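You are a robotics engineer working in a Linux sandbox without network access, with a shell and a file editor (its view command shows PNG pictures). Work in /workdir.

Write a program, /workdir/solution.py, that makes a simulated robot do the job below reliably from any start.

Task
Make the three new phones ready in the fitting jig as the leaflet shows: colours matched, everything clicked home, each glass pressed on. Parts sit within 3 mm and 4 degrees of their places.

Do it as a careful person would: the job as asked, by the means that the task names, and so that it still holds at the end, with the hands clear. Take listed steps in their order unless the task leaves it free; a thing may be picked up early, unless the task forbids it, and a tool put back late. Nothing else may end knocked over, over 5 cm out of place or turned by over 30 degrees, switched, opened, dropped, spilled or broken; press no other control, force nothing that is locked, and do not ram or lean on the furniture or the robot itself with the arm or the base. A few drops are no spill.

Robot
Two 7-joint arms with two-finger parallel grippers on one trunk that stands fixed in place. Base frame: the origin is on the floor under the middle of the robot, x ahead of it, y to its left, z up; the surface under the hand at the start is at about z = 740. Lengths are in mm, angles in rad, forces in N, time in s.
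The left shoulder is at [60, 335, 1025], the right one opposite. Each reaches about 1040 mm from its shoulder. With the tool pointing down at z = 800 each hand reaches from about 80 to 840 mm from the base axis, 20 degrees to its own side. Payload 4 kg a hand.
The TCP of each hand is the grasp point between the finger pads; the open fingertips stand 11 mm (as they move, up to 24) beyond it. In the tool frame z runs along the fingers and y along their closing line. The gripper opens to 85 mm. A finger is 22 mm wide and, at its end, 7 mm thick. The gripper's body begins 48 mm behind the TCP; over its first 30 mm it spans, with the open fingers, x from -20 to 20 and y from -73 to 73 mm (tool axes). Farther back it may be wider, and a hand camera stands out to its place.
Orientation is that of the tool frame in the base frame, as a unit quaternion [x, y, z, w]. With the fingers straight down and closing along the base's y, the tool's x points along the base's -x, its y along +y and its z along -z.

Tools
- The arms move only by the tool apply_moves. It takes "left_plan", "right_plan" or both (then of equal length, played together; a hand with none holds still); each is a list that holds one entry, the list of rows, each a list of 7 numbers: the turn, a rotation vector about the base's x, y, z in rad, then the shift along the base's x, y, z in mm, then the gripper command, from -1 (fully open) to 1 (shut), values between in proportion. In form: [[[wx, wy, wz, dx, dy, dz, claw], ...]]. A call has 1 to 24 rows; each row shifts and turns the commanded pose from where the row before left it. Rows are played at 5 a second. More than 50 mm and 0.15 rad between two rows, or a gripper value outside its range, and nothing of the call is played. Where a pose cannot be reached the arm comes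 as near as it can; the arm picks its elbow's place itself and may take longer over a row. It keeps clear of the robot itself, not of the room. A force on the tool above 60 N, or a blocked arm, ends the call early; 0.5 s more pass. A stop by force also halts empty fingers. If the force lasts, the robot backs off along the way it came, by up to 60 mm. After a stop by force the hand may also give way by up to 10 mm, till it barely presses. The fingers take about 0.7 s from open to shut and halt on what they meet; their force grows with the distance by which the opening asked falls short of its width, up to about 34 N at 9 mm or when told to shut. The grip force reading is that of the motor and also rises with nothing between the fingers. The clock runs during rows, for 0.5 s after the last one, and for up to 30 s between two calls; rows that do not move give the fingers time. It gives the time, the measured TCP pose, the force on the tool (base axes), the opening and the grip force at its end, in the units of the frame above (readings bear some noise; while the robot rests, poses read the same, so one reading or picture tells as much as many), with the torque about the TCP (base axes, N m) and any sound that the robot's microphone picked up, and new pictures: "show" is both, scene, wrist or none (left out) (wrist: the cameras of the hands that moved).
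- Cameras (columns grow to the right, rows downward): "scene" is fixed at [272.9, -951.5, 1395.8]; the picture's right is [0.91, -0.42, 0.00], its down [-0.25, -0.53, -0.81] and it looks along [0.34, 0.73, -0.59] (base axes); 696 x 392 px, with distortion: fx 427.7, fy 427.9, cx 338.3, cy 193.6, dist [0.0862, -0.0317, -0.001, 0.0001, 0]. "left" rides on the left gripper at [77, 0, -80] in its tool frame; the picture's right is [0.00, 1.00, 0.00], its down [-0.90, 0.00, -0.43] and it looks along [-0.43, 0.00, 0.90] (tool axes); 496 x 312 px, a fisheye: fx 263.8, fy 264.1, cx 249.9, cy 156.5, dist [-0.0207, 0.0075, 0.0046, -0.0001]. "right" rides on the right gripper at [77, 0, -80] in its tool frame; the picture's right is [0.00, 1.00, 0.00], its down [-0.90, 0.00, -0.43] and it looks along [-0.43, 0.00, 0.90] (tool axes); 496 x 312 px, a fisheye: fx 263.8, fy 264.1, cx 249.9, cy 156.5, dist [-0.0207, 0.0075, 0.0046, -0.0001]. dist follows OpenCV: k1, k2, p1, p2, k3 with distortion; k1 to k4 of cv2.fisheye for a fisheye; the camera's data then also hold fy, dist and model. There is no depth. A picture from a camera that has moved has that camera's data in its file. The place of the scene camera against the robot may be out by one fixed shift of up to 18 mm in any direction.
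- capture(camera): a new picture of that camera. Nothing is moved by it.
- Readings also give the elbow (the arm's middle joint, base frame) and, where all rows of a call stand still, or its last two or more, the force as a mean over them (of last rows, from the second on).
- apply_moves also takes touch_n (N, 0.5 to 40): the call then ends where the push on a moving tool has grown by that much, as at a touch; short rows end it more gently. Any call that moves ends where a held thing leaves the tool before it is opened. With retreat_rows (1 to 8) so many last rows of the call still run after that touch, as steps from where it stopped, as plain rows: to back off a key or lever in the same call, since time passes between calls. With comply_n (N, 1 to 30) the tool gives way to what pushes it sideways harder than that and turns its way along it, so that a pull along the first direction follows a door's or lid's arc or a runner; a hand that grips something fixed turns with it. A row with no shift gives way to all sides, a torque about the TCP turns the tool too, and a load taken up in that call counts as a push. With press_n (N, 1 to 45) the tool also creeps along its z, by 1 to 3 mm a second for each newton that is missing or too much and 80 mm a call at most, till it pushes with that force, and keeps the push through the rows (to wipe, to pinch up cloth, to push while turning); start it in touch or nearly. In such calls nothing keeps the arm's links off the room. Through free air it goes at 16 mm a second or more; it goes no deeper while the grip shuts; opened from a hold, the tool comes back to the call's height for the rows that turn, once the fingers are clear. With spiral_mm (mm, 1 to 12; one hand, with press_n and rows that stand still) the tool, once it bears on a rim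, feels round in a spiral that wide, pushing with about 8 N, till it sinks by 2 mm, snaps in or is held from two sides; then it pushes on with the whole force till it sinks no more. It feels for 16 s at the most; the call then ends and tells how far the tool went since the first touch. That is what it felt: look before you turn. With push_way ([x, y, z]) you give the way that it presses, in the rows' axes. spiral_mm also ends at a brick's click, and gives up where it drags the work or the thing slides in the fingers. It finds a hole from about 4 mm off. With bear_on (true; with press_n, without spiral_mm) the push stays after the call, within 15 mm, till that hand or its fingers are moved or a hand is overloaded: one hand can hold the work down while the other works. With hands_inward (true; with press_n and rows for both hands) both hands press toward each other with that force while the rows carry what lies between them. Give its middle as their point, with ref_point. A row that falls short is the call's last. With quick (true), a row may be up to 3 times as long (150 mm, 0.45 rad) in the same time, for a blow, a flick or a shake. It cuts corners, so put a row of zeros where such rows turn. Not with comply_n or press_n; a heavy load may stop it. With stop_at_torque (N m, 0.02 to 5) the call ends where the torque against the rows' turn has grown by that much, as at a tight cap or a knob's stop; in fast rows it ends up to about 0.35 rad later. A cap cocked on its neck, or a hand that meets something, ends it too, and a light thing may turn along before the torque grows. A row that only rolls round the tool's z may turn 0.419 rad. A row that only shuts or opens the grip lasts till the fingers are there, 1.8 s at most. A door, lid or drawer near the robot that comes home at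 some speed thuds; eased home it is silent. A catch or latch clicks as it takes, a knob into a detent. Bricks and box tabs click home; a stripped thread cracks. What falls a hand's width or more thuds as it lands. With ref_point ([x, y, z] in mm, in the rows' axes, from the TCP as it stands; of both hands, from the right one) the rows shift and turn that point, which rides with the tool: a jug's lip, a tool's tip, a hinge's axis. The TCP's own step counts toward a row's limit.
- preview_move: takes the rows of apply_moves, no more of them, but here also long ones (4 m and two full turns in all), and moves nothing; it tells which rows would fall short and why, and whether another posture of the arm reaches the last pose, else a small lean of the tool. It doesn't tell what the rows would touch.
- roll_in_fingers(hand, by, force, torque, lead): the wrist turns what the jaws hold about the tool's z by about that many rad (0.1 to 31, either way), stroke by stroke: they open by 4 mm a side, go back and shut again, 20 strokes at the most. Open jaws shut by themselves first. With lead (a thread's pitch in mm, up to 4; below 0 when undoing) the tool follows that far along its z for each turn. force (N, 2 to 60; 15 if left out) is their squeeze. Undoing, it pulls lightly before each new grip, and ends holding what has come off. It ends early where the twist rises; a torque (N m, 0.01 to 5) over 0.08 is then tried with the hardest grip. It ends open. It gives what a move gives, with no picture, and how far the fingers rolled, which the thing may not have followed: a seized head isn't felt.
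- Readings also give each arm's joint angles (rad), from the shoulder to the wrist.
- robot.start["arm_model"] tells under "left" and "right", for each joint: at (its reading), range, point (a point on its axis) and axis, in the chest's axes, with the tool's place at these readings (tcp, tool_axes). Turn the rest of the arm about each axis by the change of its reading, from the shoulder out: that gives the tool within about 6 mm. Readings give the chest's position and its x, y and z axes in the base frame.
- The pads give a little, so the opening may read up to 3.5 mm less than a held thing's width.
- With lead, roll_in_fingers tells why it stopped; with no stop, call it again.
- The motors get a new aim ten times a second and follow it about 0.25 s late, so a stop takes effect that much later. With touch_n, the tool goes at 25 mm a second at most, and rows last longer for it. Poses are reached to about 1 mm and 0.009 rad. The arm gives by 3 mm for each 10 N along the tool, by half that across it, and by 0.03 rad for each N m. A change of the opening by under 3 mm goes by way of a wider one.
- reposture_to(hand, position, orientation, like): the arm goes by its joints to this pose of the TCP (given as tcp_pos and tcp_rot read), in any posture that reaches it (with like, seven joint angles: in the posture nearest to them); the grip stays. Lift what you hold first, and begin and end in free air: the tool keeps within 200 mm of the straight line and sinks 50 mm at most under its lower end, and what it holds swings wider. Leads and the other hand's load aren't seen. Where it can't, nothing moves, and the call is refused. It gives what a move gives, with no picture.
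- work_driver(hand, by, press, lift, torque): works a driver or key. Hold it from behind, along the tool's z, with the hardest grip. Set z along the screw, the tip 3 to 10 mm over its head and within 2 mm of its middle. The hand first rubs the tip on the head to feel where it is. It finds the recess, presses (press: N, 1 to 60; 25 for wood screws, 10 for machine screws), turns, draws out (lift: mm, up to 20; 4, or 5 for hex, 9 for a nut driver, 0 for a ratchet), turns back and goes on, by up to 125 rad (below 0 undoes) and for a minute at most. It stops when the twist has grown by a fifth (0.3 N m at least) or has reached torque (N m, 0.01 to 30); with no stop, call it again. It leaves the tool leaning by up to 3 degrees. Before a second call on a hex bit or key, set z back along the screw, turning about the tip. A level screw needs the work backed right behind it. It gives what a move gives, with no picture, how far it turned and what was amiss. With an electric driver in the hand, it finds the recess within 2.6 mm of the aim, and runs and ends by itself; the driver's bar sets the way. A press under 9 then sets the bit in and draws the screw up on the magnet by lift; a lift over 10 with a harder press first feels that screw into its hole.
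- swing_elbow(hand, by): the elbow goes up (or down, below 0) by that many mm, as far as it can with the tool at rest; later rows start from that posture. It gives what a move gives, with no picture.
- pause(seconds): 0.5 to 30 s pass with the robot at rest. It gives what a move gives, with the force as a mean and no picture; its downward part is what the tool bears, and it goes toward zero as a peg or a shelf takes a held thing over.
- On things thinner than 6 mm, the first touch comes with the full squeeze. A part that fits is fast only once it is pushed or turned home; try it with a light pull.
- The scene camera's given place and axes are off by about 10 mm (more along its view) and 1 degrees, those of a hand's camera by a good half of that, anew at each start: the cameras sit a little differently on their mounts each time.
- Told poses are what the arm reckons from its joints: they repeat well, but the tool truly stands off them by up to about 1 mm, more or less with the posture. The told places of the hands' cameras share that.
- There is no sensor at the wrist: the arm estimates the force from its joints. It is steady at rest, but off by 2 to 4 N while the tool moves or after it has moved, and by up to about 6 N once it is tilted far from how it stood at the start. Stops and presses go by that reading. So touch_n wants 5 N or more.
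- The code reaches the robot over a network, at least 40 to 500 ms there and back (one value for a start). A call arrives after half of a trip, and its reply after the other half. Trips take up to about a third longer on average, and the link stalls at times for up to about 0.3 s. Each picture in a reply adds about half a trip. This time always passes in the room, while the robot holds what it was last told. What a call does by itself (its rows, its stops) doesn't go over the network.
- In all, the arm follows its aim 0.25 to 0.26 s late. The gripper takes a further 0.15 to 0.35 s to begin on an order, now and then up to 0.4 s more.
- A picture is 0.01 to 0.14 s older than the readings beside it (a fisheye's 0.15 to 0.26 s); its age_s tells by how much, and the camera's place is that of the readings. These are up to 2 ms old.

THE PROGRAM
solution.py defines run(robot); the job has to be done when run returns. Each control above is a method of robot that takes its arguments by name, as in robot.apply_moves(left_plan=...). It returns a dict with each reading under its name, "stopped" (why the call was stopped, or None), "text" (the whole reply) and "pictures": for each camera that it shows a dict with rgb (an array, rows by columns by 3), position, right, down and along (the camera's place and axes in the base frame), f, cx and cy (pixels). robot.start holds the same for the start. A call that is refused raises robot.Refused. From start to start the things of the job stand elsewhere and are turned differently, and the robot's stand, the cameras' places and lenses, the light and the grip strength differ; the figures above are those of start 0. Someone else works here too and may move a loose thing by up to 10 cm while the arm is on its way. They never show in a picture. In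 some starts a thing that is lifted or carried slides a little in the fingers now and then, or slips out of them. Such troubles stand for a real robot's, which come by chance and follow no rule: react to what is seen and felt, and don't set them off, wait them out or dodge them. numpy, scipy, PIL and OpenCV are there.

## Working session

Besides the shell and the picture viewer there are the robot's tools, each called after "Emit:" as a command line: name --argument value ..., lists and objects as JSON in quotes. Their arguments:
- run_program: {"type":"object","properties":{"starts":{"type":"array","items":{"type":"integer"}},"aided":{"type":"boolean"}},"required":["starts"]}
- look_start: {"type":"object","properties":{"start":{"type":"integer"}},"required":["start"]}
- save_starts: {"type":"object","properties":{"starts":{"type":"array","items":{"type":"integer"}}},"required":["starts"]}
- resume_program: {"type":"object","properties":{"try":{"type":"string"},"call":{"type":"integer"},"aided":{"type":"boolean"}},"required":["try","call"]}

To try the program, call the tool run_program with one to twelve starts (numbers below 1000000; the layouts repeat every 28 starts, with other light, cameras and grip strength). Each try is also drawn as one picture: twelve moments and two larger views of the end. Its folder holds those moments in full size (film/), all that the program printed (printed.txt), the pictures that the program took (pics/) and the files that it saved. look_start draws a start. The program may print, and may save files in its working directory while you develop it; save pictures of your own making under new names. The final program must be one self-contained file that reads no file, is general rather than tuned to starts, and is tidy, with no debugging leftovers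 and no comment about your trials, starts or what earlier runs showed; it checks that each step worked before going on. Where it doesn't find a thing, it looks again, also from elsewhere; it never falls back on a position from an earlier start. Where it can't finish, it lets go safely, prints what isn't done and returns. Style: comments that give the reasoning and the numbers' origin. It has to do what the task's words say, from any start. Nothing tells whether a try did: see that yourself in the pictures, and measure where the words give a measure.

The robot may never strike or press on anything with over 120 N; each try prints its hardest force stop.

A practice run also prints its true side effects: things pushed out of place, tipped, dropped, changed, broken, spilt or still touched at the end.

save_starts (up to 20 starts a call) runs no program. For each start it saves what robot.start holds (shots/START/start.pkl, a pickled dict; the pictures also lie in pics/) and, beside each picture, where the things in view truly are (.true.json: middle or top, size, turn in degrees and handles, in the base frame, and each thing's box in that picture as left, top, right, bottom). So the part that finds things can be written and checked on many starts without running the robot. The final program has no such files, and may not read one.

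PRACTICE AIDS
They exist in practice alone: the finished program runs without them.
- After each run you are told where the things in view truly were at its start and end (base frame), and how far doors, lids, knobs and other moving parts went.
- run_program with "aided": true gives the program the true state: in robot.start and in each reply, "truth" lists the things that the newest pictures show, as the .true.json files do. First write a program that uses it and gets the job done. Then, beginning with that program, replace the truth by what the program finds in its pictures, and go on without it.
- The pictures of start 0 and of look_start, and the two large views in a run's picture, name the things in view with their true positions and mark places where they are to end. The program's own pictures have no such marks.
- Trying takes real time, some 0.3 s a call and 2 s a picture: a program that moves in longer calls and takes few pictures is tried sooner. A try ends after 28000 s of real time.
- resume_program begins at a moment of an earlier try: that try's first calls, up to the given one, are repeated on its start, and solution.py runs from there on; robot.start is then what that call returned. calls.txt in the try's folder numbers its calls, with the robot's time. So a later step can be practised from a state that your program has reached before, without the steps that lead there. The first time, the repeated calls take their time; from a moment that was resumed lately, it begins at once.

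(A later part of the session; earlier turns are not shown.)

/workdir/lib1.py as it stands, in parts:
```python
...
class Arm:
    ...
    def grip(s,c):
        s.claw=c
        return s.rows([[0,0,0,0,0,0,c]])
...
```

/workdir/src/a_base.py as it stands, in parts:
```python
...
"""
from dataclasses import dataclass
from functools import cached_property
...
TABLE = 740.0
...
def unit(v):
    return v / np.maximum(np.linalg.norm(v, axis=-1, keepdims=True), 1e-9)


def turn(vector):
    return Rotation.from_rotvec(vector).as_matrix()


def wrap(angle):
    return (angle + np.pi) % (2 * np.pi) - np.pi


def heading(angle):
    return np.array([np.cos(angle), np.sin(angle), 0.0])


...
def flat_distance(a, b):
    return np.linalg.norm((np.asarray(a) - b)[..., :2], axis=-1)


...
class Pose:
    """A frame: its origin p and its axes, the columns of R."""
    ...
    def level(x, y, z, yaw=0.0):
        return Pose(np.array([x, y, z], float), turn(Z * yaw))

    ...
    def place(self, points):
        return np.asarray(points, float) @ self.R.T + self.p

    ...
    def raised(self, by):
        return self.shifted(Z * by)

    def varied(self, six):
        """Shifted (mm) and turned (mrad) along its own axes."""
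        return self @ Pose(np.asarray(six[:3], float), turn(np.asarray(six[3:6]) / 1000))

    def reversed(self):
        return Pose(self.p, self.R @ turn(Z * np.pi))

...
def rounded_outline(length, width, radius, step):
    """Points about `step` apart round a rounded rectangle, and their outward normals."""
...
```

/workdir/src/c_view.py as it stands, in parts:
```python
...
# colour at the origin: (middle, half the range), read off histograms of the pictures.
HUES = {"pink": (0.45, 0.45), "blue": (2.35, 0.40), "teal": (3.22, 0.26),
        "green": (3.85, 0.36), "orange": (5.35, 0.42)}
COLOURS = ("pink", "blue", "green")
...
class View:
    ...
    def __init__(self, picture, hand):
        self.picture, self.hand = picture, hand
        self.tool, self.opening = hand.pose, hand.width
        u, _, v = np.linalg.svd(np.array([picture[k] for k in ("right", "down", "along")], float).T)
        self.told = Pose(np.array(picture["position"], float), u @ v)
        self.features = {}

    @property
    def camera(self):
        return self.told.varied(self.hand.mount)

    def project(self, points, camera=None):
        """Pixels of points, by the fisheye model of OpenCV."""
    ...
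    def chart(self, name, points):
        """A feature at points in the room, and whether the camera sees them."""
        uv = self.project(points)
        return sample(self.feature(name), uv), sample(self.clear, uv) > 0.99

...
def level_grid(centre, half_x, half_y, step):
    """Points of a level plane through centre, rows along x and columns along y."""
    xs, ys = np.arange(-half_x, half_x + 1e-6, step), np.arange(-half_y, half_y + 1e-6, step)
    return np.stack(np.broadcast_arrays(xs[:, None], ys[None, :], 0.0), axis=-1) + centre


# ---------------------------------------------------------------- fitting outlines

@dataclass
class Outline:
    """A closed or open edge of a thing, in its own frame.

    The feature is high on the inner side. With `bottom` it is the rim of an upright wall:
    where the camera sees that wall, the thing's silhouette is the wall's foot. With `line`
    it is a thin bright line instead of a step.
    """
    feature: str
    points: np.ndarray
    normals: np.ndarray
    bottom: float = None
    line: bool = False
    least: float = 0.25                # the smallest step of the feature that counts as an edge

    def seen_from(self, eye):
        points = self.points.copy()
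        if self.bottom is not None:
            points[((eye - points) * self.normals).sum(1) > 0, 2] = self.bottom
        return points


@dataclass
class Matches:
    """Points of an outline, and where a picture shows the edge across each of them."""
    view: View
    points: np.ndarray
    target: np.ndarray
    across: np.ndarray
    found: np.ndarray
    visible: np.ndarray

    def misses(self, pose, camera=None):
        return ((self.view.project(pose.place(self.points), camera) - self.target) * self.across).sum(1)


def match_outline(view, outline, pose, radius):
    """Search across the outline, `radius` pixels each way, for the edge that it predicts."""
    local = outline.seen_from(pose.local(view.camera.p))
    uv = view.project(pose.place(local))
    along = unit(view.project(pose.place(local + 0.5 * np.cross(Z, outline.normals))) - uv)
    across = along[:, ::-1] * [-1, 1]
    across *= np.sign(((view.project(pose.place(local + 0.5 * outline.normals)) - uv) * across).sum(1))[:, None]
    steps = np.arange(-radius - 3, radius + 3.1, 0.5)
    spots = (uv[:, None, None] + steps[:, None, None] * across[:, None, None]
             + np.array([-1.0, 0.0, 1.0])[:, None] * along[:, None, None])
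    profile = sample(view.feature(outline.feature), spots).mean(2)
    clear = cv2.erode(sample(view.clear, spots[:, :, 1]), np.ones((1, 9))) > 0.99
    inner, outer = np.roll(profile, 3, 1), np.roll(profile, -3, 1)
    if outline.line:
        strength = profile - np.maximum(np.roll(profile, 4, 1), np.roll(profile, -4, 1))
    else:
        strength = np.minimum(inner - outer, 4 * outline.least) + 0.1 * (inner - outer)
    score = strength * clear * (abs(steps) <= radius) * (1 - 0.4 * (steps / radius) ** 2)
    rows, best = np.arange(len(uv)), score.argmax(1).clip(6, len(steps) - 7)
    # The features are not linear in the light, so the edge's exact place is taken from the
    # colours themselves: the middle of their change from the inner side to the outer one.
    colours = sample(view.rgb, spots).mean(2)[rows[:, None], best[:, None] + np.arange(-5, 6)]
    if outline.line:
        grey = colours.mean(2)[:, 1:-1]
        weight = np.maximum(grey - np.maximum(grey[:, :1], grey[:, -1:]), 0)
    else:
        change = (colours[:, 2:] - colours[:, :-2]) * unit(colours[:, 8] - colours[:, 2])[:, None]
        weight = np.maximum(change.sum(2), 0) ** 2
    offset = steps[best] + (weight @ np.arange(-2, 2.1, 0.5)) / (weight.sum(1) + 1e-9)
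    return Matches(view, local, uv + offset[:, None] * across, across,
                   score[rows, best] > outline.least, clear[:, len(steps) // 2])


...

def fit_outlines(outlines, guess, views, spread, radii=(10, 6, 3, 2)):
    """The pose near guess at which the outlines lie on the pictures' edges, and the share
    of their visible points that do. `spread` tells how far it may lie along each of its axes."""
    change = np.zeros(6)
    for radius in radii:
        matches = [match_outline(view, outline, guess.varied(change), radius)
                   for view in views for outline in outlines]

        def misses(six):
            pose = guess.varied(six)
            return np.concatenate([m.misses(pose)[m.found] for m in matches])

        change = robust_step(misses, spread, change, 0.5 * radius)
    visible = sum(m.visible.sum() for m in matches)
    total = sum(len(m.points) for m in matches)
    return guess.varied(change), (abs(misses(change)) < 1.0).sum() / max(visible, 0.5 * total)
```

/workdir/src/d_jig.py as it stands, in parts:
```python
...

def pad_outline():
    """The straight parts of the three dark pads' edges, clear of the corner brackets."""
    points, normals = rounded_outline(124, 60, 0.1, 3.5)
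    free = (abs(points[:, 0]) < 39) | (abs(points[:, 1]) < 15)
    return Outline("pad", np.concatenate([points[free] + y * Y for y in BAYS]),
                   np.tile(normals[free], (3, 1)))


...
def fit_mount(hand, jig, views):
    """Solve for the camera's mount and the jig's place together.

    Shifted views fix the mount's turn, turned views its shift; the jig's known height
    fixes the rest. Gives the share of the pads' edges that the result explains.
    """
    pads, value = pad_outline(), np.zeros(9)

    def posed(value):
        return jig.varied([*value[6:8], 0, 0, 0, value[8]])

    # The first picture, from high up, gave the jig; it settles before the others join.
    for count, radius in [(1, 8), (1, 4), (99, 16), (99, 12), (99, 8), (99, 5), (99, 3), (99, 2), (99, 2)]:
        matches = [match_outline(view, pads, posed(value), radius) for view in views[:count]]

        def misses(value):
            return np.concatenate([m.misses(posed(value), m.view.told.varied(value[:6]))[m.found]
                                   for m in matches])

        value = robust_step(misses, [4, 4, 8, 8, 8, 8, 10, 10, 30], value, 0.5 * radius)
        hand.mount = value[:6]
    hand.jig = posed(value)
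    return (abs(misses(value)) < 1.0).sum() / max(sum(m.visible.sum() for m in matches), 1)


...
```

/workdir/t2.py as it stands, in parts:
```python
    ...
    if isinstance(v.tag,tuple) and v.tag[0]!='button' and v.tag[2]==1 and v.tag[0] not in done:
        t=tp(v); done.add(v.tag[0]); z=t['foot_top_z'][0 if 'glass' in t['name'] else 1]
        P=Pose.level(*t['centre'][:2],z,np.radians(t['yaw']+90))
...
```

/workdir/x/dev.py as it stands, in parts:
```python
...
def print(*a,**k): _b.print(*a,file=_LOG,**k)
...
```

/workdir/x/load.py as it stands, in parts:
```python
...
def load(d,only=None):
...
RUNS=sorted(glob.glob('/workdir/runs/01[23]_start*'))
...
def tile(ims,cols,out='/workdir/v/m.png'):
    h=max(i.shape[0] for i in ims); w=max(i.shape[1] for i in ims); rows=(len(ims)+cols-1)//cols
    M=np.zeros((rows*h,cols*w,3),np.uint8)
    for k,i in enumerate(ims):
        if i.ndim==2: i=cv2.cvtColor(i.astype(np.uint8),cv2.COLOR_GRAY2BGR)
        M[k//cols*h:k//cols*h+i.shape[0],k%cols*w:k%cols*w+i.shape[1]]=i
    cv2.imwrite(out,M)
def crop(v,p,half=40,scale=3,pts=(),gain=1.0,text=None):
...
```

View /workdir/v/m.png

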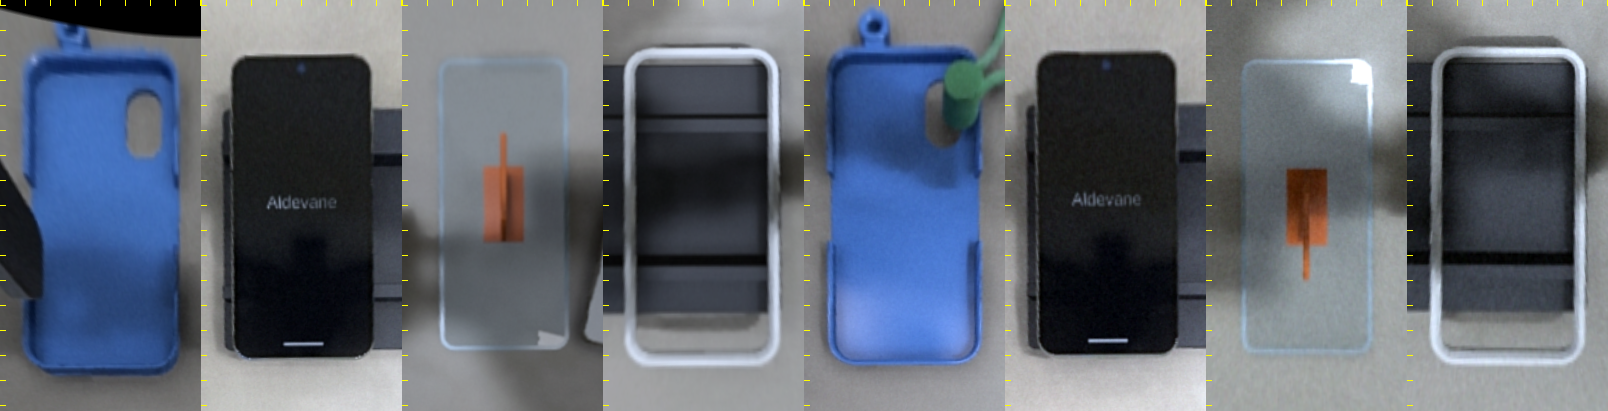

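```bash
cd /workdir; python3 - <<'E'
s=open('src/c_view.py').read()
a=s.index('@dataclass\nclass Outline:'); b=s.index('@dataclass\nclass Matches:')
s=s[:a]+'''@dataclass
class Edge:
    """Points along an edge of a thing, in its own frame; the normals point outward.

    The feature is high on the inner side, or, with `line`, only on the edge itself.
    """
    feature: str
    points: np.ndarray
    normals: np.ndarray
    tangents: np.ndarray = None        # level edges need none
    line: bool = False
    least: float = 0.25                # the smallest step of the feature that counts

    def __post_init__(self):
        if self.tangents is None:
            self.tangents = np.cross(Z, self.normals)


def wall_edge(feature, points, normals, height, eye, **more):
    """An upright wall's silhouette: its foot where the eye sees the wall, else its rim."""
    hidden = ((eye - points) * normals).sum(1) < 0
    return Edge(feature, points + height * hidden[:, None] * Z, normals, **more)


def box_edge(feature, low, high, eye, step):
    """A box's silhouette: the edges between a face that the eye sees and one that it doesn't."""
    ends, axes, found = np.array([low, high], float), np.eye(3), []
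    for k, p, q in product(range(3), (0, 1), (0, 1)):
        i, j = (k + 1) % 3, (k + 2) % 3
        faces = (2 * p - 1) * axes[i], (2 * q - 1) * axes[j]
        corner = ends[p, i] * axes[i] + ends[q, j] * axes[j]
        if ((eye - corner) @ faces[0] > 0) != ((eye - corner) @ faces[1] > 0):
            found += [(corner + t * axes[k], unit(faces[0] + faces[1]), axes[k])
                      for t in np.arange(ends[0, k] + step, ends[1, k] - step / 2, step)]
    return Edge(feature, *np.array(found).transpose(1, 0, 2))


'''+s[b:]
s=s.replace('''"""Points of an outline, and where a picture shows the edge across each of them."""''','''"""Points of an edge, and where a picture shows it across each of them."""''')
s=s.replace('''def match_outline(view, outline, pose, radius):
    """Search across the outline, `radius` pixels each way, for the edge that it predicts."""
    local = outline.seen_from(pose.local(view.camera.p))
    uv = view.project(pose.place(local))
    along = unit(view.project(pose.place(local + 0.5 * np.cross(Z, outline.normals))) - uv)
    across = along[:, ::-1] * [-1, 1]
    across *= np.sign(((view.project(pose.place(local + 0.5 * outline.normals)) - uv) * across).sum(1))[:, None]
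''','''def match_edge(view, edge, pose, radius):
    """Search the picture across an edge, `radius` pixels each way from where it is expected."""
    uv, ahead, outside = view.project(pose.place([edge.points, edge.points + 0.5 * edge.tangents,
                                                  edge.points + 0.5 * edge.normals]))
    along = unit(ahead - uv)
    across = along[:, ::-1] * [-1, 1]
    across *= np.sign(((outside - uv) * across).sum(1))[:, None]
''')
s=s.replace('outline.feature','edge.feature').replace('outline.line','edge.line').replace('outline.least','edge.least').replace('Matches(view, local,','Matches(view, edge.points,')
s=s.replace('''def fit_outlines(outlines, guess, views, spread, radii=(10, 6, 3, 2)):
    """The pose near guess at which the outlines lie on the pictures' edges, and the share
    of their visible points that do. `spread` tells how far it may lie along each of its axes."""
    change = np.zeros(6)
    for radius in radii:
        matches = [match_outline(view, outline, guess.varied(change), radius)
                   for view in views for outline in outlines]
''','''def fit_edges(thing, guess, views, spread, radii=(10, 6, 3, 2)):
    """The pose near guess at which a thing's edges lie on those in the pictures, and the share
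    of their visible points that do. `spread` tells how far it may be off on each of its axes."""
    change = np.zeros(6)
    for radius in radii:
        now = guess.varied(change)
        matches = [match_edge(view, edge, now, radius)
                   for view in views for edge in thing.edges(now.local(view.camera.p))]
''')
s=s.replace('fitting outlines','fitting edges')
s=s.replace('''        return self.told.varied(self.hand.mount)
''','''        key = self.hand.mount.tobytes()
        if key not in self.cameras:
            self.cameras = {key: self.told.varied(self.hand.mount)}
        return self.cameras[key]
''').replace("self.features = {}\n","self.features, self.cameras = {}, {}\n")
open('src/c_view.py','w').write(s)
s=open('src/d_jig.py').read()
s=s.replace('pad_outline','pad_edge').replace('Outline("pad"','Edge("pad"').replace('match_outline','match_edge').replace('''                   np.tile(normals''','''                np.tile(normals''')
open('src/d_jig.py','w').write(s)
E
cat > src/e_parts.py <<'E'
# ---------------------------------------------------------------- the flat parts

LYING = (6, 6, 8, 80, 80, 100)         # how far a rough pose may be off: mm and mrad
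STEP = 1.5                             # mm between the points of a chart that is searched


def rounded_distance(points, length, width, radius):
    """The distance of points from a rounded rectangle's outline, below 0 inside it."""
    q = abs(points[..., :2]) - [length / 2 - radius, width / 2 - radius]
    return np.linalg.norm(np.maximum(q, 0), axis=-1) + np.minimum(q.max(-1), 0) - radius


def mean_at(view, feature, pose, points):
    """The feature's mean over those of a thing's points that the picture shows, or nan."""
    value, seen = view.chart(feature, pose.place(points))
    return value[seen].mean() if seen.any() else np.nan


class Part:
    """A flat part. Its frame lies in the middle of its underside, x along its length.

    size: length, width, height, corner radius. rests: how high its underside is likely to lie
    over the table. seat: the same over the jig's top, once it is home.
    """
    two_ways = False                   # whether it fits turned end for end

    def pattern(self, distance):
        """Where the feature is high and where low, by the distance from the outline."""
        return (distance > -14) & (distance < -1.5), (distance > 1.5) & (distance < 6)

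    def spot(self, view, centre, reach):
        """Rough poses within `reach` of centre, by matching the pattern at every 7.5 degrees."""
        grid = level_grid([*centre[:2], TABLE + self.rests + self.size[2]], reach + 75, reach + 75, STEP)
        value, seen = view.chart(self.feature, grid)
        seen = (seen & (flat_distance(grid, view.camera.p) < 1.3 * (view.camera.p[2] - TABLE))).astype(np.float32)
        best, best_yaw = np.zeros(seen.shape), np.zeros(seen.shape)
        patch = level_grid([0, 0, 0], 75, 75, STEP)
        for yaw in np.arange(24) * np.pi / 24 - np.pi / 2:
            distance = rounded_distance(patch @ turn(Z * yaw), *self.size[:2], self.size[3])
            score = 0
            for zone, sign in zip(self.pattern(distance), (1, -1)):
                kernel = (zone / zone.sum()).astype(np.float32)
                cover, total = (cv2.filter2D(image, -1, kernel, borderType=cv2.BORDER_CONSTANT)
                                for image in (seen, value * seen))
                score = score + np.where(cover > 0.7, sign * total / np.maximum(cover, 0.7), -9)
            best_yaw[score > best] = yaw
            best = np.maximum(best, score)
        poses = []
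        while best.max() > self.least and len(poses) < 6:
            at = np.unravel_index(best.argmax(), best.shape)
            poses.append(Pose.level(*grid[at][:2], TABLE + self.rests, best_yaw[at]))
            best[flat_distance(grid, grid[at]) < 45] = 0
        return poses

    def settle(self, rough, views):
        """The exact pose near a rough one, or None if no such part is there."""
        pose, share = fit_edges(self, rough, views, LYING)
        if share < 0.5 or not TABLE - 6 < pose.p[2] < TABLE + 45:
            return None
        return self.facing(pose, views)

    def facing(self, pose, views):
        """The pose, turned so that x points to the part's far end; None if it bears no mark."""
        if self.two_ways:
            return pose
        marks = np.nan_to_num([[self.mark(view, way) for view in views] for way in (pose, pose.reversed())])
        ahead, behind = marks.max(1)
        return None if abs(ahead - behind) < 0.25 else pose if ahead > behind else pose.reversed()


class Case(Part):
    """A tray with a gap in each long wall, a camera hole and an eyelet at its far end."""
    size, rests, seat, least = (127.0, 62.0, 7.0, 9.5), 0.0, 0.0, 0.55
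    EYELET = np.array([72.5, 12.0, 6.0])

    def __init__(self, colour):
        self.name, self.feature = f"{colour} case", colour

    def edges(self, eye):
        points, normals = rounded_outline(*self.size[:2], self.size[3], 2.5)
        whole = (abs(points[:, 0]) > 17) & ((abs(points[:, 0]) < 60) | (abs(points[:, 1]) < 4)
                                            | (points[:, 0] * points[:, 1] < 0))
        return [wall_edge(self.feature, points[whole], normals[whole], self.size[2], eye)]

    def mark(self, view, pose):
        ring = [self.EYELET - Z + 4.5 * heading(a) for a in np.arange(8) * np.pi / 4]
        hole = [(x, -14, 1) for x in range(32, 46, 2)]
        return np.nanmean([mean_at(view, self.feature, pose, ring),
                           1 - mean_at(view, self.feature, pose, hole), 0.0]) * 1.5


class Phone(Part):
    """Its black face ends half a millimetre inside the frame; the home bar is at its near end."""
    name, feature = "phone", "dark"
    size, rests, seat, least = (122.0, 57.0, 8.3, 7.5), 11.0, 1.5, 0.5

    def edges(self, eye):
        points, normals = rounded_outline(121, 56, 7, 2.5)
        return [Edge("dark", points + self.size[2] * Z, normals, least=0.2)]

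    def mark(self, view, pose):
        bar = np.array([(-55, y, self.size[2]) for y in range(-5, 6)])
        light = {d: mean_at(view, "light", pose, bar + d * X) for d in (-3.5, -1, 0, 1, 4)}
        return max(light[-1], light[0], light[1]) - max(light[-3.5], light[4])


class Bumper(Part):
    """A white frame, 4 wide."""
    name, feature, two_ways = "bumper", "light", True
    size, rests, seat, least = (127.0, 62.0, 5.0, 9.0), 11.0, 7.0, 0.25

    def pattern(self, distance):
        return abs(distance + 2) < 2, (abs(distance + 2) > 4.5) & (abs(distance + 2) < 8)

    def edges(self, eye):
        points, normals = rounded_outline(*self.size[:2], self.size[3], 3.0)
        return [wall_edge("light", points, normals, self.size[2], eye, least=0.12),
                wall_edge("light", points - 4 * normals, -normals, self.size[2], eye, least=0.12)]


class Glass(Part):
    """Clear but for a pale border; its orange tab is a plate with an upright fin to grip."""
    name, feature, two_ways = "glass", "orange", True
    size, rests, seat = (117.0, 52.0, 19.0, 5.0), 8.0, 9.8

    class Tab:
        @staticmethod
        def edges(eye):
            return [box_edge("orange", (-15, -8, 0.7), (15, 8, 1.7), eye, 1.5),
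                    box_edge("orange", (-15, -1, 1.7), (15, 1, 19), eye, 1.5)]

    def edges(self, eye):
        points, normals = rounded_outline(116, 51, 4.5, 3.5)
        return [*self.Tab.edges(eye), Edge("light", points + 0.7 * Z, normals, line=True, least=0.04)]

    def spot(self, view, centre, reach):
        grid = level_grid([*centre[:2], TABLE + self.rests + 4], reach, reach, 1.0)
        orange, seen = view.chart("orange", grid)
        seen &= flat_distance(grid, view.camera.p) < 1.3 * (view.camera.p[2] - TABLE)
        _, _, stats, middles = cv2.connectedComponentsWithStats(((orange > 0.5) & seen).astype(np.uint8))
        poses = []
        for area, (column, row) in zip(stats[1:, cv2.CC_STAT_AREA], middles[1:]):
            if 250 < area < 2000:      # the plate alone covers 480 square mm
                middle = grid[0, 0] + [row, column, -4]
                fits = [fit_edges(self.Tab, Pose.level(*middle, yaw), [view], (5, 5, 2, 5, 5, 300), (5, 3, 2))
                        for yaw in np.arange(6) * np.pi / 6]
                poses.append(max(fits, key=lambda fit: fit[1])[0])
        return poses

    def settle(self, rough, views):
        # The tab first: the border is faint, and the print on the stand looks much like it.
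        pose, share = fit_edges(self.Tab, rough, views, (6, 6, 6, 60, 60, 150), (8, 5, 3, 2))
        if share < 0.4 or not TABLE - 8 < pose.p[2] < TABLE + 45:
            return None
        return fit_edges(self, pose, views, (2, 2, 3, 50, 50, 40), (6, 4, 3, 2))[0]


E
cat > t3.py <<'E'
exec(open('x/load.py').read())
KIND={'compact phone':[Phone()],'front bumper':[Bumper()],'screen glass':[Glass()],'compact case':[Case(c) for c in COLOURS]}
def tpose(t):
    P=Pose.level(*t['centre'][:2],t['centre'][2],np.radians(t['yaw']+90))
    return P
def err(n,p,t,part):
    c=p.place([7.5 if 'case' in n else 0,0,part.size[2]/2]); dy=wrap(p.yaw-np.radians(t['yaw']+90))
    if part.two_ways: dy=wrap(2*dy)/2
    return np.r_[c-t['centre'],np.degrees(dy),np.degrees(p.tilt)-t['tilt']]
if __name__=='__main__':
  E={}
  for d in RUNS:
    H,V=load(d)
    for i,v in enumerate(V):
      if isinstance(v.tag,tuple) and v.tag[0]!='button' and v.tag[2]==0:
        n,c,_=v.tag; c=np.array(c); w=V[i+1]
        t=min([t for t in v.truth if t['name']==n],key=lambda t:np.linalg.norm(np.array(t['centre'])-c))
        t2=min([t for t in w.truth if t['name']==n],key=lambda t:np.linalg.norm(np.array(t['centre'])-c))
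        t0=time.time(); res=[]
        for part in KIND[n]:
            res+=[(part,p) for p in (part.settle(r,[v]) for r in part.spot(v,c,110)) if p is not None]
        if not res: print(d[-2:],v.n,n,'NONE'); continue
        part,p=min(res,key=lambda r:flat_distance(r[1].p,t['centre']))
        e=err(n,p,t,part); q=part.settle(p,[v,w]); e2=err(n,q,t2,part) if q else np.full(5,np.nan)
        sh=fit_edges(part,q or p,[v,w],LYING,(2,))[1]
        E.setdefault(n,[]).append(np.r_[e,e2,sh,time.time()-t0])
        if not(abs(e2[:3]).max()<1.7 and abs(e2[3:]).max()<2 and abs(e[:3]).max()<3 and sh>0.6): print(d[-2:],v.n,n,t['tilt'],e,e2,round(sh,2),'moved' if t['centre']!=t2['centre'] else '')
  np.set_printoptions(precision=2)
  for n,e in E.items(): print(n,len(e),'\n',np.nanmedian(e,0),'\n',1.48*np.nanmedian(abs(e-np.nanmedian(e,0)),0))
E
python3 t3.py 2>&1 | tail -50
```

```text
32 28 compact case 0 [-0.6  0.3 -3.8 -0.3  0.9] [-0.6  0.2 -2.1 -0.2  0.9] 0.95 
32 34 screen glass 8 [ 1.1 -0.8 -3.7  1.  -1.3] [ 0.6 -0.3 -1.9  1.1 -0.8] 0.63 
32 38 screen glass 0 [-1.5 -2.2  2.8  1.  17.1] [-1.2 -2.   1.9  1.4 16.1] 0.47 
32 40 screen glass 0 [-0.4  0.1 -1.8  0.4  4.4] [-0.2  0.3 -0.9  0.3  3.1] 0.64 
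34 24 compact case 0 [-1.4 -1.  -0.8  0.1  0.9] [nan nan nan nan nan] 0.48 moved
34 28 compact case 0 [-0.4  0.6 -3.2  0.4  1.1] [-0.4  0.5 -0.6  0.7  0.3] 0.9 
34 34 screen glass NONE
34 38 screen glass 0 [-0.5  1.1  0.7 -0.5  5.6] [-0.2  1.1 -0.8 -0.4  3.7] 0.59 
34 40 screen glass 0 [-0.2  3.6 -0.3 -0.1 18.3] [ 0.   3.6 -0.1 -0.8 17.2] 0.46 
36 24 compact case 0 [ 1.1 -0.  -0.1 -0.1  2.7] [ 1.1  0.1  0.5 -0.1  2.9] 0.98 
36 26 compact phone 0 [ 1.2  0.7 -2.3  0.1  1.1] [ 0.9  0.7 -1.9 -0.   0.6] 0.97 
36 28 compact case 0 [ 1.2 -0.1 -3.3 -0.2  1. ] [ 1.4 -0.1 -2.2 -0.2  0.5] 0.98 
36 38 screen glass 5 [-1.4 -3.3  0.6  1.8 11.8] [-0.5 -2.3 -1.2  2.1  8. ] 0.38 
36 42 screen glass NONE
36 44 screen glass 14 [ 0.4 -0.2 -3.6 -0.5 -0.6] [-0.4  0.7 -0.9 -0.9  4.2] 0.58 
38 28 compact case 0 [ 1.6  1.  -3.1  0.   0.7] [ 1.1  0.8 -0.8  0.3  1.1] 0.86 
38 34 screen glass 7 [ 2.2 -0.5 -2.8  0.3 -0.8] [ 2.  -0.3 -1.9  0.2 -0.3] 0.66 
38 38 screen glass 0 [ 1.2  0.6 -1.9  0.5  5.1] [ 1.3  0.7 -1.2  0.5  3.6] 0.65 
38 40 screen glass 0 [ 0.1  0.4 -1.7  0.4  5.2] [ 0.4  0.4 -1.3  0.2  3.6] 0.64 
43 24 compact case 0 [ 0.6 -0.3 -0.7  0.2  1. ] [ 0.3 -0.4  0.2  0.1  4.4] 0.89 
43 30 compact phone 0 [ 2.3 -0.4 -2.1  0.5  1.5] [ 1.6 -0.7 -1.7  0.4  1.1] 0.94 
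43 32 compact case 0 [ 1.1  0.5 -3.7 -0.   0.6] [ 0.7  0.5 -2.2  0.1  1.4] 0.97 
43 38 screen glass NONE
43 40 screen glass 0 [ 1.1 -1.3 -3.8  0.   1.2] [ 0.9 -0.8 -2.   0.2  1.1] 0.57 
43 44 screen glass 0 [ 1.1 -1.1 -2.9 -0.7  0.8] [ 0.9 -0.9 -1.9 -0.7  0.5] 0.7 
45 28 compact case 0 [ 1.  -0.6 -3.9  0.5  1.6] [ 1.2 -0.7 -2.5  0.5  0.5] 0.98 
45 42 screen glass NONE
45 46 screen glass 0 [-0.8 -1.  -1.3 -0.1  5.7] [-0.4 -0.8 -1.2  0.7  4. ] 0.64 
45 48 screen glass 0 [-0.9 -0.7 -1.4  0.6  5.6] [-0.1 -0.6 -0.9  0.5  3.8] 0.63 
46 26 compact phone 0 [ 0.7  0.4 -2.9  0.2  1. ] [ 0.5  0.4 -2.4  0.1  0.8] 0.99 
46 28 compact case 0 [ 0.9  0.  -3.3 -0.   0.5] [ 0.4 -0.  -1.2  0.3  0.8] 0.93 
46 42 screen glass NONE
46 46 screen glass 0 [ 0.4  2.3 -0.5 -1.1 18.4] [ 0.4  2.2 -0.2 -0.4 17.6] 0.42 
46 48 screen glass NONE
47 28 compact case 0 [ 1.4  0.4 -3.2  0.6  0.6] [ 1.   0.4 -2.   0.7  0.4] 0.87 
47 38 screen glass 11 [ 1.2 -0.7 -1.7 -0.7  1.6] [ 0.8 -0.7 -1.9 -0.1 -0.7] 0.5 
47 42 screen glass 0 [ 0.5 -0.2 -1.1 -0.8  5.3] [ 0.5 -0.  -1.9 -0.5  3.7] 0.65 
47 44 screen glass 0 [ 2.2 -0.8 -2.9 -0.4  0.9] [ 1.8 -0.5 -2.1 -0.3  1. ] 0.56 
compact case 22 
 [ 0.65  0.01 -2.8   0.07  0.95  0.49 -0.04 -0.76  0.2   1.    0.96  1.36] 
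 [0.88 0.58 1.41 0.45 0.49 0.89 0.54 1.4  0.4  0.6  0.04 0.31]
compact phone 11 
 [ 0.93 -0.19 -2.32  0.28  1.12  0.76 -0.11 -1.41  0.23  0.8   0.97  0.63] 
 [0.7  0.9  0.24 0.34 0.28 0.47 0.69 0.39 0.35 0.31 0.03 0.15]
screen glass 24 
 [ 0.15 -0.73 -1.31  0.03  5.23 -0.06 -0.52 -1.09  0.2   3.73  0.57  0.4 ] 
 [1.38 1.44 1.62 0.71 6.52 0.89 1.55 0.98 0.81 4.37 0.11 0.2 ]
front bumper 11 
 [-0.2  -0.12  0.05  0.16  1.75 -0.37 -0.22  0.16  0.06  0.99  0.75  0.65] 
 [0.73 0.61 0.51 0.41 1.79 0.87 0.43 0.4  0.36 0.43 0.05 0.16]
```

```bash
cd /workdir; cat > t4.py <<'E'
exec(open('t3.py').read().split("if __name__")[0])
ims=[]; G=Glass()
for d,n in (('32',38),('32',41),('34',34),('36',42),('43',38),('46',48),('38',39),('46',43)):
    H,V=load(f'runs/013_start{d}'); v=V[n]
    t=min([t for t in v.truth if t['name']=='screen glass'],key=lambda t:np.linalg.norm(np.array(t['centre'])-v.tag[1]))
    P=tpose(t).raised(-9.5); 
    pts=[(P.place(e.points),(0,255,0)) for e in G.Tab.edges(P.local(v.camera.p))]
    ims.append(crop(v,P.place([0,0,6]),40,4,pts,text=f"{d} {n} t{t['tilt']}"))
    s,h=v.chroma; m=(s>0.5)&(abs(wrap(h-5.35))<0.8)&(v.clear>0); print(np.percentile(h[m]%(2*np.pi),[5,25,50,75,95]).round(2).tolist(),np.median(s[m]), len(G.spot(v,P.p,110)))
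tile(ims,4)
E
python3 t4.py
```

```text
[5.24, 5.37, 5.45, 5.55, 5.68] 0.9677319 2
[5.29, 5.38, 5.46, 5.54, 5.64] 0.9731754 2
[5.28, 5.33, 5.39, 5.58, 5.79] 1.1595639 0
[5.3, 5.4, 5.43, 5.49, 5.64] 0.99573964 0
[5.63, 5.71, 5.76, 5.8, 5.85] 0.5769315 0
[5.27, 5.32, 5.4, 5.57, 5.73] 1.1524591 0
[5.3, 5.36, 5.42, 5.49, 5.62] 1.0878781 2
[5.4, 5.57, 5.73, 5.85, 5.9] 0.6074159 0
```

View /workdir/v/m.png

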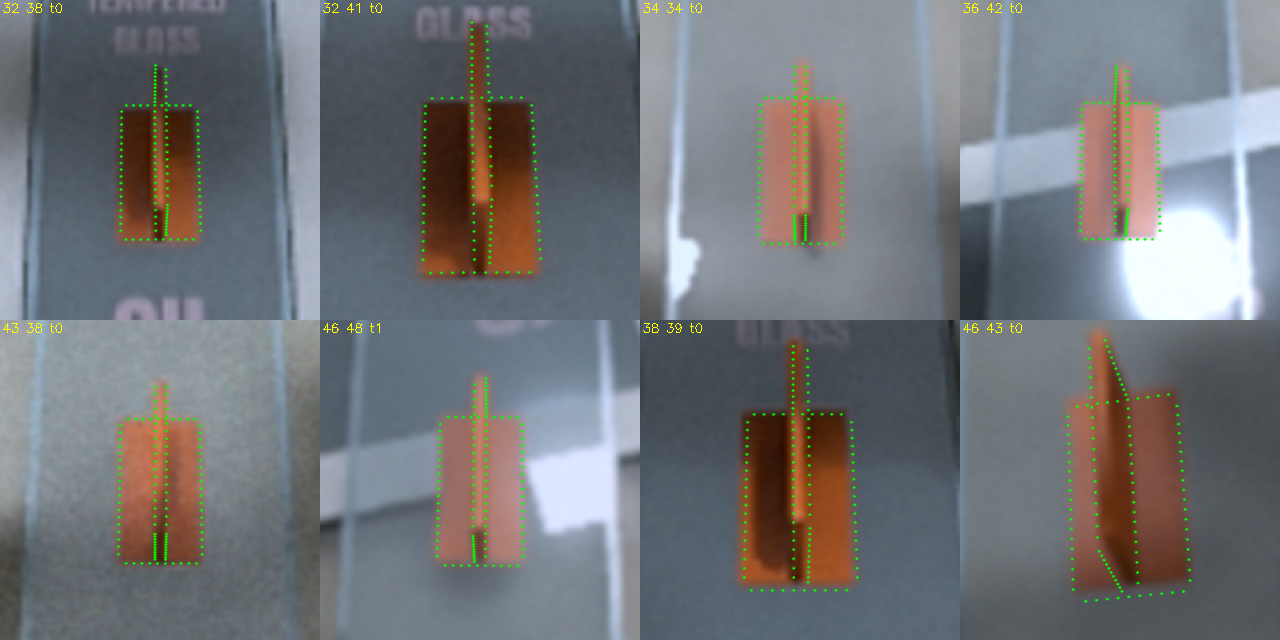

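```bash
cd /workdir; python3 - <<'E'
s=open('src/c_view.py').read()
s=s.replace('''HUES = {"pink": (0.45, 0.45), "blue": (2.35, 0.40), "teal": (3.22, 0.26),
        "green": (3.85, 0.36), "orange": (5.35, 0.42)}''','''HUES = {"pink": (0.5, 0.45), "blue": (2.35, 0.40), "teal": (3.22, 0.26),
        "green": (3.85, 0.36), "orange": (5.6, 0.55)}''')
s=s.replace('''            self.tangents = np.cross(Z, self.normals)
''','''            self.tangents = np.cross(Z, self.normals)

    def only(self, keep):
        return replace(self, points=self.points[keep], normals=self.normals[keep], tangents=self.tangents[keep])
''')
open('src/c_view.py','w').write(s)
s=open('src/a_base.py').read()
s=s.replace('import dataclass','import dataclass, replace')
open('src/a_base.py','w').write(s)
s=open('src/e_parts.py').read()
s=s.replace('''            return [box_edge("orange", (-15, -8, 0.7), (15, 8, 1.7), eye, 1.5),
                    box_edge("orange", (-15, -1, 1.7), (15, 1, 19), eye, 1.5)]
''','''            plate = box_edge("orange", (-15, -8, 0.7), (15, 8, 1.7), eye, 1.5)
            fin = box_edge("orange", (-15, -1, 1.7), (15, 1, 19), eye, 1.5)
            # Where the one stands before the other, orange meets orange and shows no edge.
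            behind = eye + (fin.points - eye) * ((eye[2] - 1.7) / (eye[2] - fin.points[:, 2]))[:, None]
            share = eye[1] / (eye[1] - plate.points[:, 1] + 1e-6)
            before = eye + (plate.points - eye) * share[:, None]
            return [plate.only((share > 1) | (abs(before[:, 0]) > 16) | (abs(before[:, 2] - 10) > 10)),
                    fin.only((abs(behind[:, 0]) > 16) | (abs(behind[:, 1]) > 9))]
''')
open('src/e_parts.py','w').write(s)
E
python3 t3.py 2>&1 | grep -A2 glass | grep -v -E "case|phone|^--"
cat > t5.py <<'E'
exec(open('t3.py').read().split("if __name__")[0])
np.set_printoptions(precision=2)
# mean outward offset of the found edges (px, mm) with z pinned to the truth
O={}
for d in RUNS:
    H,V=load(d)
    for v in V:
      if isinstance(v.tag,tuple) and v.tag[0]!='button':
        n,c,k=v.tag; t=min([t for t in v.truth if t['name']==n],key=lambda t:np.linalg.norm(np.array(t['centre'])-c))
        if t['tilt'] or flat_distance(t['centre'],np.array(c))>5: continue
        P=tpose(t); P.p[2]={'compact case':740}.get(n,t['foot_top_z'][0])
        if 'case' in n: P=P.varied([-7.5,0,0,0,0,0])
        part=max(KIND[n],key=lambda q:mean_at(v,q.feature,P,np.array([[0,0,2.],[-30,0,2]])))
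        P,sh=fit_edges(part,P,[v],(3,3,.01,.1,.1,50),(5,3,2))
        for j,e in enumerate(part.edges(P.local(v.camera.p))):
            m=match_edge(v,e,P,2); r=-m.misses(P); mm=r*np.linalg.norm(P.place(e.points)-v.camera.p,axis=1)/264
            ends=abs(e.normals[:,0])>0.7
            if (m.found&ends).sum()>3 and (m.found&~ends).sum()>3: O.setdefault((n,j,k),[]).append([np.median(r[m.found&ends]),np.median(r[m.found&~ends]),np.median(mm[m.found&ends]),np.median(mm[m.found&~ends])])
    h=H['left']
    for v in V:
        if v.tag=='cal':
            e=pad_edge(); m=match_edge(v,e,v.hand.jig,2); r=-m.misses(v.hand.jig); ends=abs(e.normals[:,0])>0.7
            if (m.found&ends).sum()>3: O.setdefault(('pad',0,round((v.camera.p[2]-752)/100)),[]).append([np.median(r[m.found&ends]),np.median(r[m.found&~ends]),0,0])
for k in sorted(O): print(k,len(O[k]),np.median(O[k],0),np.std(O[k],0)[:2])
E
python3 t5.py
```

```text
28 34 screen glass 0 [-36.9 104.5  -0.4 -19.2   3.7] [-37.2 105.   -0.8 -18.8   3. ] 0.63 
28 38 screen glass 0 [-1.2 -1.6  0.1  0.1  5.6] [-0.6 -1.3 -0.9 -0.2  3.5] 0.6 
28 40 screen glass 0 [-0.3 -1.6 -0.6 -0.4  5.3] [ 0.  -1.4 -0.3 -0.4  3.4] 0.61 
29 34 screen glass 7 [-0.1 -0.8 -4.7 -1.4 -1.7] [ 0.2 -0.6 -2.7 -1.2 -0.6] 0.64 
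29 36 front bumper 0 [ 0.9 -0.5  0.1  0.2  0.5] [ 0.7 -0.2  0.9  0.2  6.4] 0.72 
29 38 screen glass 0 [ 0.7 -0.8 -1.3 -0.5  5.2] [ 0.2 -0.9 -2.2 -0.2  3.3] 0.65 
29 40 screen glass 0 [ 0.1 -0.2 -1.7 -0.2  4.6] [ 0.3 -0.8 -1.7 -0.5  3.5] 0.73 
32 34 screen glass 8 [ 1.1 -0.7 -3.7  1.  -1.4] [ 0.6 -0.3 -1.9  1.1 -0.8] 0.76 
32 38 screen glass 0 [-0.   0.4 -1.8  0.2  4.4] [-0.1  0.5 -1.   0.2  3.5] 0.78 
32 40 screen glass 0 [-0.5  0.1 -1.8  0.4  4.4] [-0.2  0.3 -1.   0.3  3.2] 0.8 
34 34 screen glass 0 [-1.   0.3 -3.8  0.4  1.7] [-1.3  0.2 -2.7  0.3  0.8] 0.68 
34 38 screen glass 0 [-0.6  1.   0.8 -0.5  5.7] [-0.2  1.1 -0.7 -0.3  3.7] 0.71 
34 40 screen glass 0 [-0.7  0.8 -0.7 -0.3  5.2] [-0.2  0.9 -0.5 -0.3  3.7] 0.75 
36 38 screen glass 5 [ 1.3 -1.4 -4.4  0.4 -0.9] [ 1.3 -0.8 -4.4  0.6 -1.1] 0.64 
36 42 screen glass 0 [-0.4 -1.4 -3.9  0.   1.9] [-0.7 -0.7 -1.3 -0.2  0.6] 0.71 
36 44 screen glass 14 [ 0.5 -0.3 -3.9 -0.4 -1. ] [ 0.  -0.  -2.1 -0.4 -0.4] 0.81 
38 34 screen glass 7 [ 2.2 -0.5 -2.9  0.3 -0.8] [ 2.  -0.3 -1.8  0.2 -0.2] 0.75 
38 38 screen glass 0 [ 1.1  0.6 -1.7  0.5  5. ] [ 1.3  0.7 -1.2  0.4  3.6] 0.78 
38 40 screen glass 0 [ 0.   0.4 -1.7  0.4  5.2] [ 0.4  0.4 -1.3  0.2  3.6] 0.8 
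43 40 screen glass 0 [ 1.  -1.2 -3.7  0.   1.2] [ 0.9 -0.7 -2.   0.2  1.1] 0.73 
43 44 screen glass 0 [ 1.1 -1.1 -2.8 -0.7  0.7] [ 0.9 -0.9 -1.9 -0.7  0.6] 0.87 
45 42 screen glass 6 [-1.7 -1.5 -1.9  0.3  0.3] [-1.9 -1.4 -2.   0.3  0.7] 0.72 
45 46 screen glass 0 [-0.9 -0.9 -1.2  0.4  5.7] [-0.4 -0.8 -1.2  0.7  4.1] 0.77 
45 48 screen glass 0 [-0.9 -0.7 -1.1  0.5  5.4] [-0.2 -0.5 -0.8  0.5  3.8] 0.77 
46 42 screen glass 0 [-1.5 -2.1 -3.5 -0.4  0.9] [-1.4 -1.8 -2.4 -0.4  1. ] 0.59 
46 46 screen glass 0 [ 0.4 -0.5 -1.1 -0.3  5.1] [ 0.4 -0.5 -0.5 -0.   3.4] 0.64 
46 48 screen glass 1 [-0.5 -1.9 -4.  -0.1 -0.9] [-0.4 -1.7 -2.2 -0.2 -0.3] 0.74 
47 38 screen glass 11 [ 0.8 -0.7 -3.1 -0.2 -0.9] [ 0.7 -0.6 -1.7  0.3 -1.1] 0.54 
47 42 screen glass 0 [ 0.4 -0.3 -1.2 -0.8  5.5] [ 0.5  0.  -1.8 -0.6  3.7] 0.8 
47 44 screen glass 0 [ 2.1 -0.8 -2.7 -0.4  1. ] [ 1.7 -0.5 -2.1 -0.3  1.1] 0.69 
 [ 0.65  0.01 -2.8   0.07  0.95  0.49 -0.04 -0.76  0.2   1.    0.96  1.67] 
screen glass 33 
 [-0.14 -0.52 -1.86  0.01  1.67  0.03 -0.47 -1.31 -0.03  1.06  0.73  0.41] 
 [1.11 1.05 1.39 0.55 3.87 0.79 0.62 0.79 0.48 2.81 0.1  0.14]
('compact case', 0, 0) 22 [-0.64 -0.45 -0.52 -0.37] [0.26 0.26]
('compact case', 0, 1) 20 [-0.5  -0.25 -0.34 -0.14] [0.29 0.26]
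('compact phone', 0, 0) 11 [-0.32 -0.54 -0.28 -0.42] [0.24 0.03]
('compact phone', 0, 1) 11 [-0.31 -0.59 -0.2  -0.33] [0.21 0.09]
('front bumper', 0, 0) 11 [-0.26 -0.1  -0.22 -0.07] [0.19 0.09]
('front bumper', 0, 1) 11 [-0.18 -0.17 -0.1  -0.1 ] [0.22 0.15]
('front bumper', 1, 0) 11 [-0.98 -0.62 -0.75 -0.52] [0.41 0.08]
('front bumper', 1, 1) 11 [-0.55 -1.11 -0.26 -0.67] [0.79 0.13]
('pad', 0, 1) 34 [-0.06  0.05  0.    0.  ] [0.2  0.13]
('pad', 0, 2) 98 [-0.14  0.06  0.    0.  ] [0.28 0.14]
('pad', 0, 3) 22 [-0.13 -0.    0.    0.  ] [0.09 0.05]
('screen glass', 0, 0) 25 [-0.13 -0.08 -0.1  -0.06] [0.12 0.12]
('screen glass', 0, 1) 25 [ 0.01 -0.12  0.01 -0.07] [0.35 0.08]
('screen glass', 1, 0) 22 [0.24 0.49 0.19 0.36] [0.15 0.23]
('screen glass', 1, 1) 19 [-0.    0.09 -0.    0.04] [0.16 0.11]
('screen glass', 2, 0) 22 [-0.37 -0.68 -0.29 -0.55] [0.3  0.19]
('screen glass', 2, 1) 24 [-0.43 -0.88 -0.22 -0.52] [0.54 0.27]
```

```bash
cd /workdir; python3 - <<'E'
s=open('src/e_parts.py').read()
s=s.replace('''        points, normals = rounded_outline(*self.size[:2], self.size[3], 2.5)
        whole''','''        points, normals = rounded_outline(126.3, 61.5, 9.5, 2.5)    # its rim is rounded off
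        whole''')
s=s.replace('rounded_outline(121, 56, 7, 2.5)','rounded_outline(120.5, 55.3, 7, 2.5)').replace('ends half a millimetre inside','ends 0.8 inside')
s=s.replace('points, normals = rounded_outline(*self.size[:2], self.size[3], 3.0)','points, normals = rounded_outline(126.7, 61.8, 9, 3.0)').replace('points - 4 * normals','points - 3.4 * normals').replace('A white frame, 4 wide.','A white frame, 3.4 wide.')
s=s.replace('rounded_outline(116, 51, 4.5, 3.5)','rounded_outline(115.5, 50, 4.5, 3.5)')
open('src/e_parts.py','w').write(s)
E
cat > t4.py <<'E'
exec(open('t3.py').read().split("if __name__")[0])
ims=[]; G=Glass()
for d,n in (('012_start28',34),('012_start28',38),('013_start38',38),('013_start38',39)):
    H,V=load(f'runs/{d}'); v=V[n]
    t=min([t for t in v.truth if t['name']=='screen glass'],key=lambda t:np.linalg.norm(np.array(t['centre'])-v.tag[1]))
    P=tpose(t).raised(-9.5); print(t['centre'],v.tag,[p.p for p in G.spot(v,P.p,110)])
    Q=G.settle(P,[v]); pts=[]
    for e in G.edges(Q.local(v.camera.p)):
        m=match_edge(v,e,Q,3); pts+=[(m.target[m.found],(0,255,0))]
    ims.append(crop(v,P.place([-5,0,0]),110,1.9,pts,text=f"{d} {n} t{t['tilt']}"))
tile(ims,4)
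E
python3 t4.py
```

```text
[756.0, -567.0, 757.0] ('screen glass', (np.float64(756.0), np.float64(-567.0), np.float64(757.0)), 0) [array([ 719.7, -463. ,  748.3])]
[721.0, -462.0, 757.0] ('screen glass', (np.float64(721.0), np.float64(-462.0), np.float64(757.0)), 0) [array([ 720.1, -463.6,  748. ]), array([ 722. , -383. ,  747.1]), array([ 756.7, -569.7,  745.2])]
[756.0, -424.0, 757.0] ('screen glass', (np.float64(756.0), np.float64(-424.0), np.float64(757.0)), 0) [array([ 752.4, -342.7,  746.8]), array([ 756.9, -423.4,  746.8])]
[756.0, -424.0, 757.0] ('screen glass', (np.float64(756.0), np.float64(-424.0), np.float64(757.0)), 1) [array([ 752.7, -342.4,  746.5]), array([ 756.6, -423.3,  747.6])]
```

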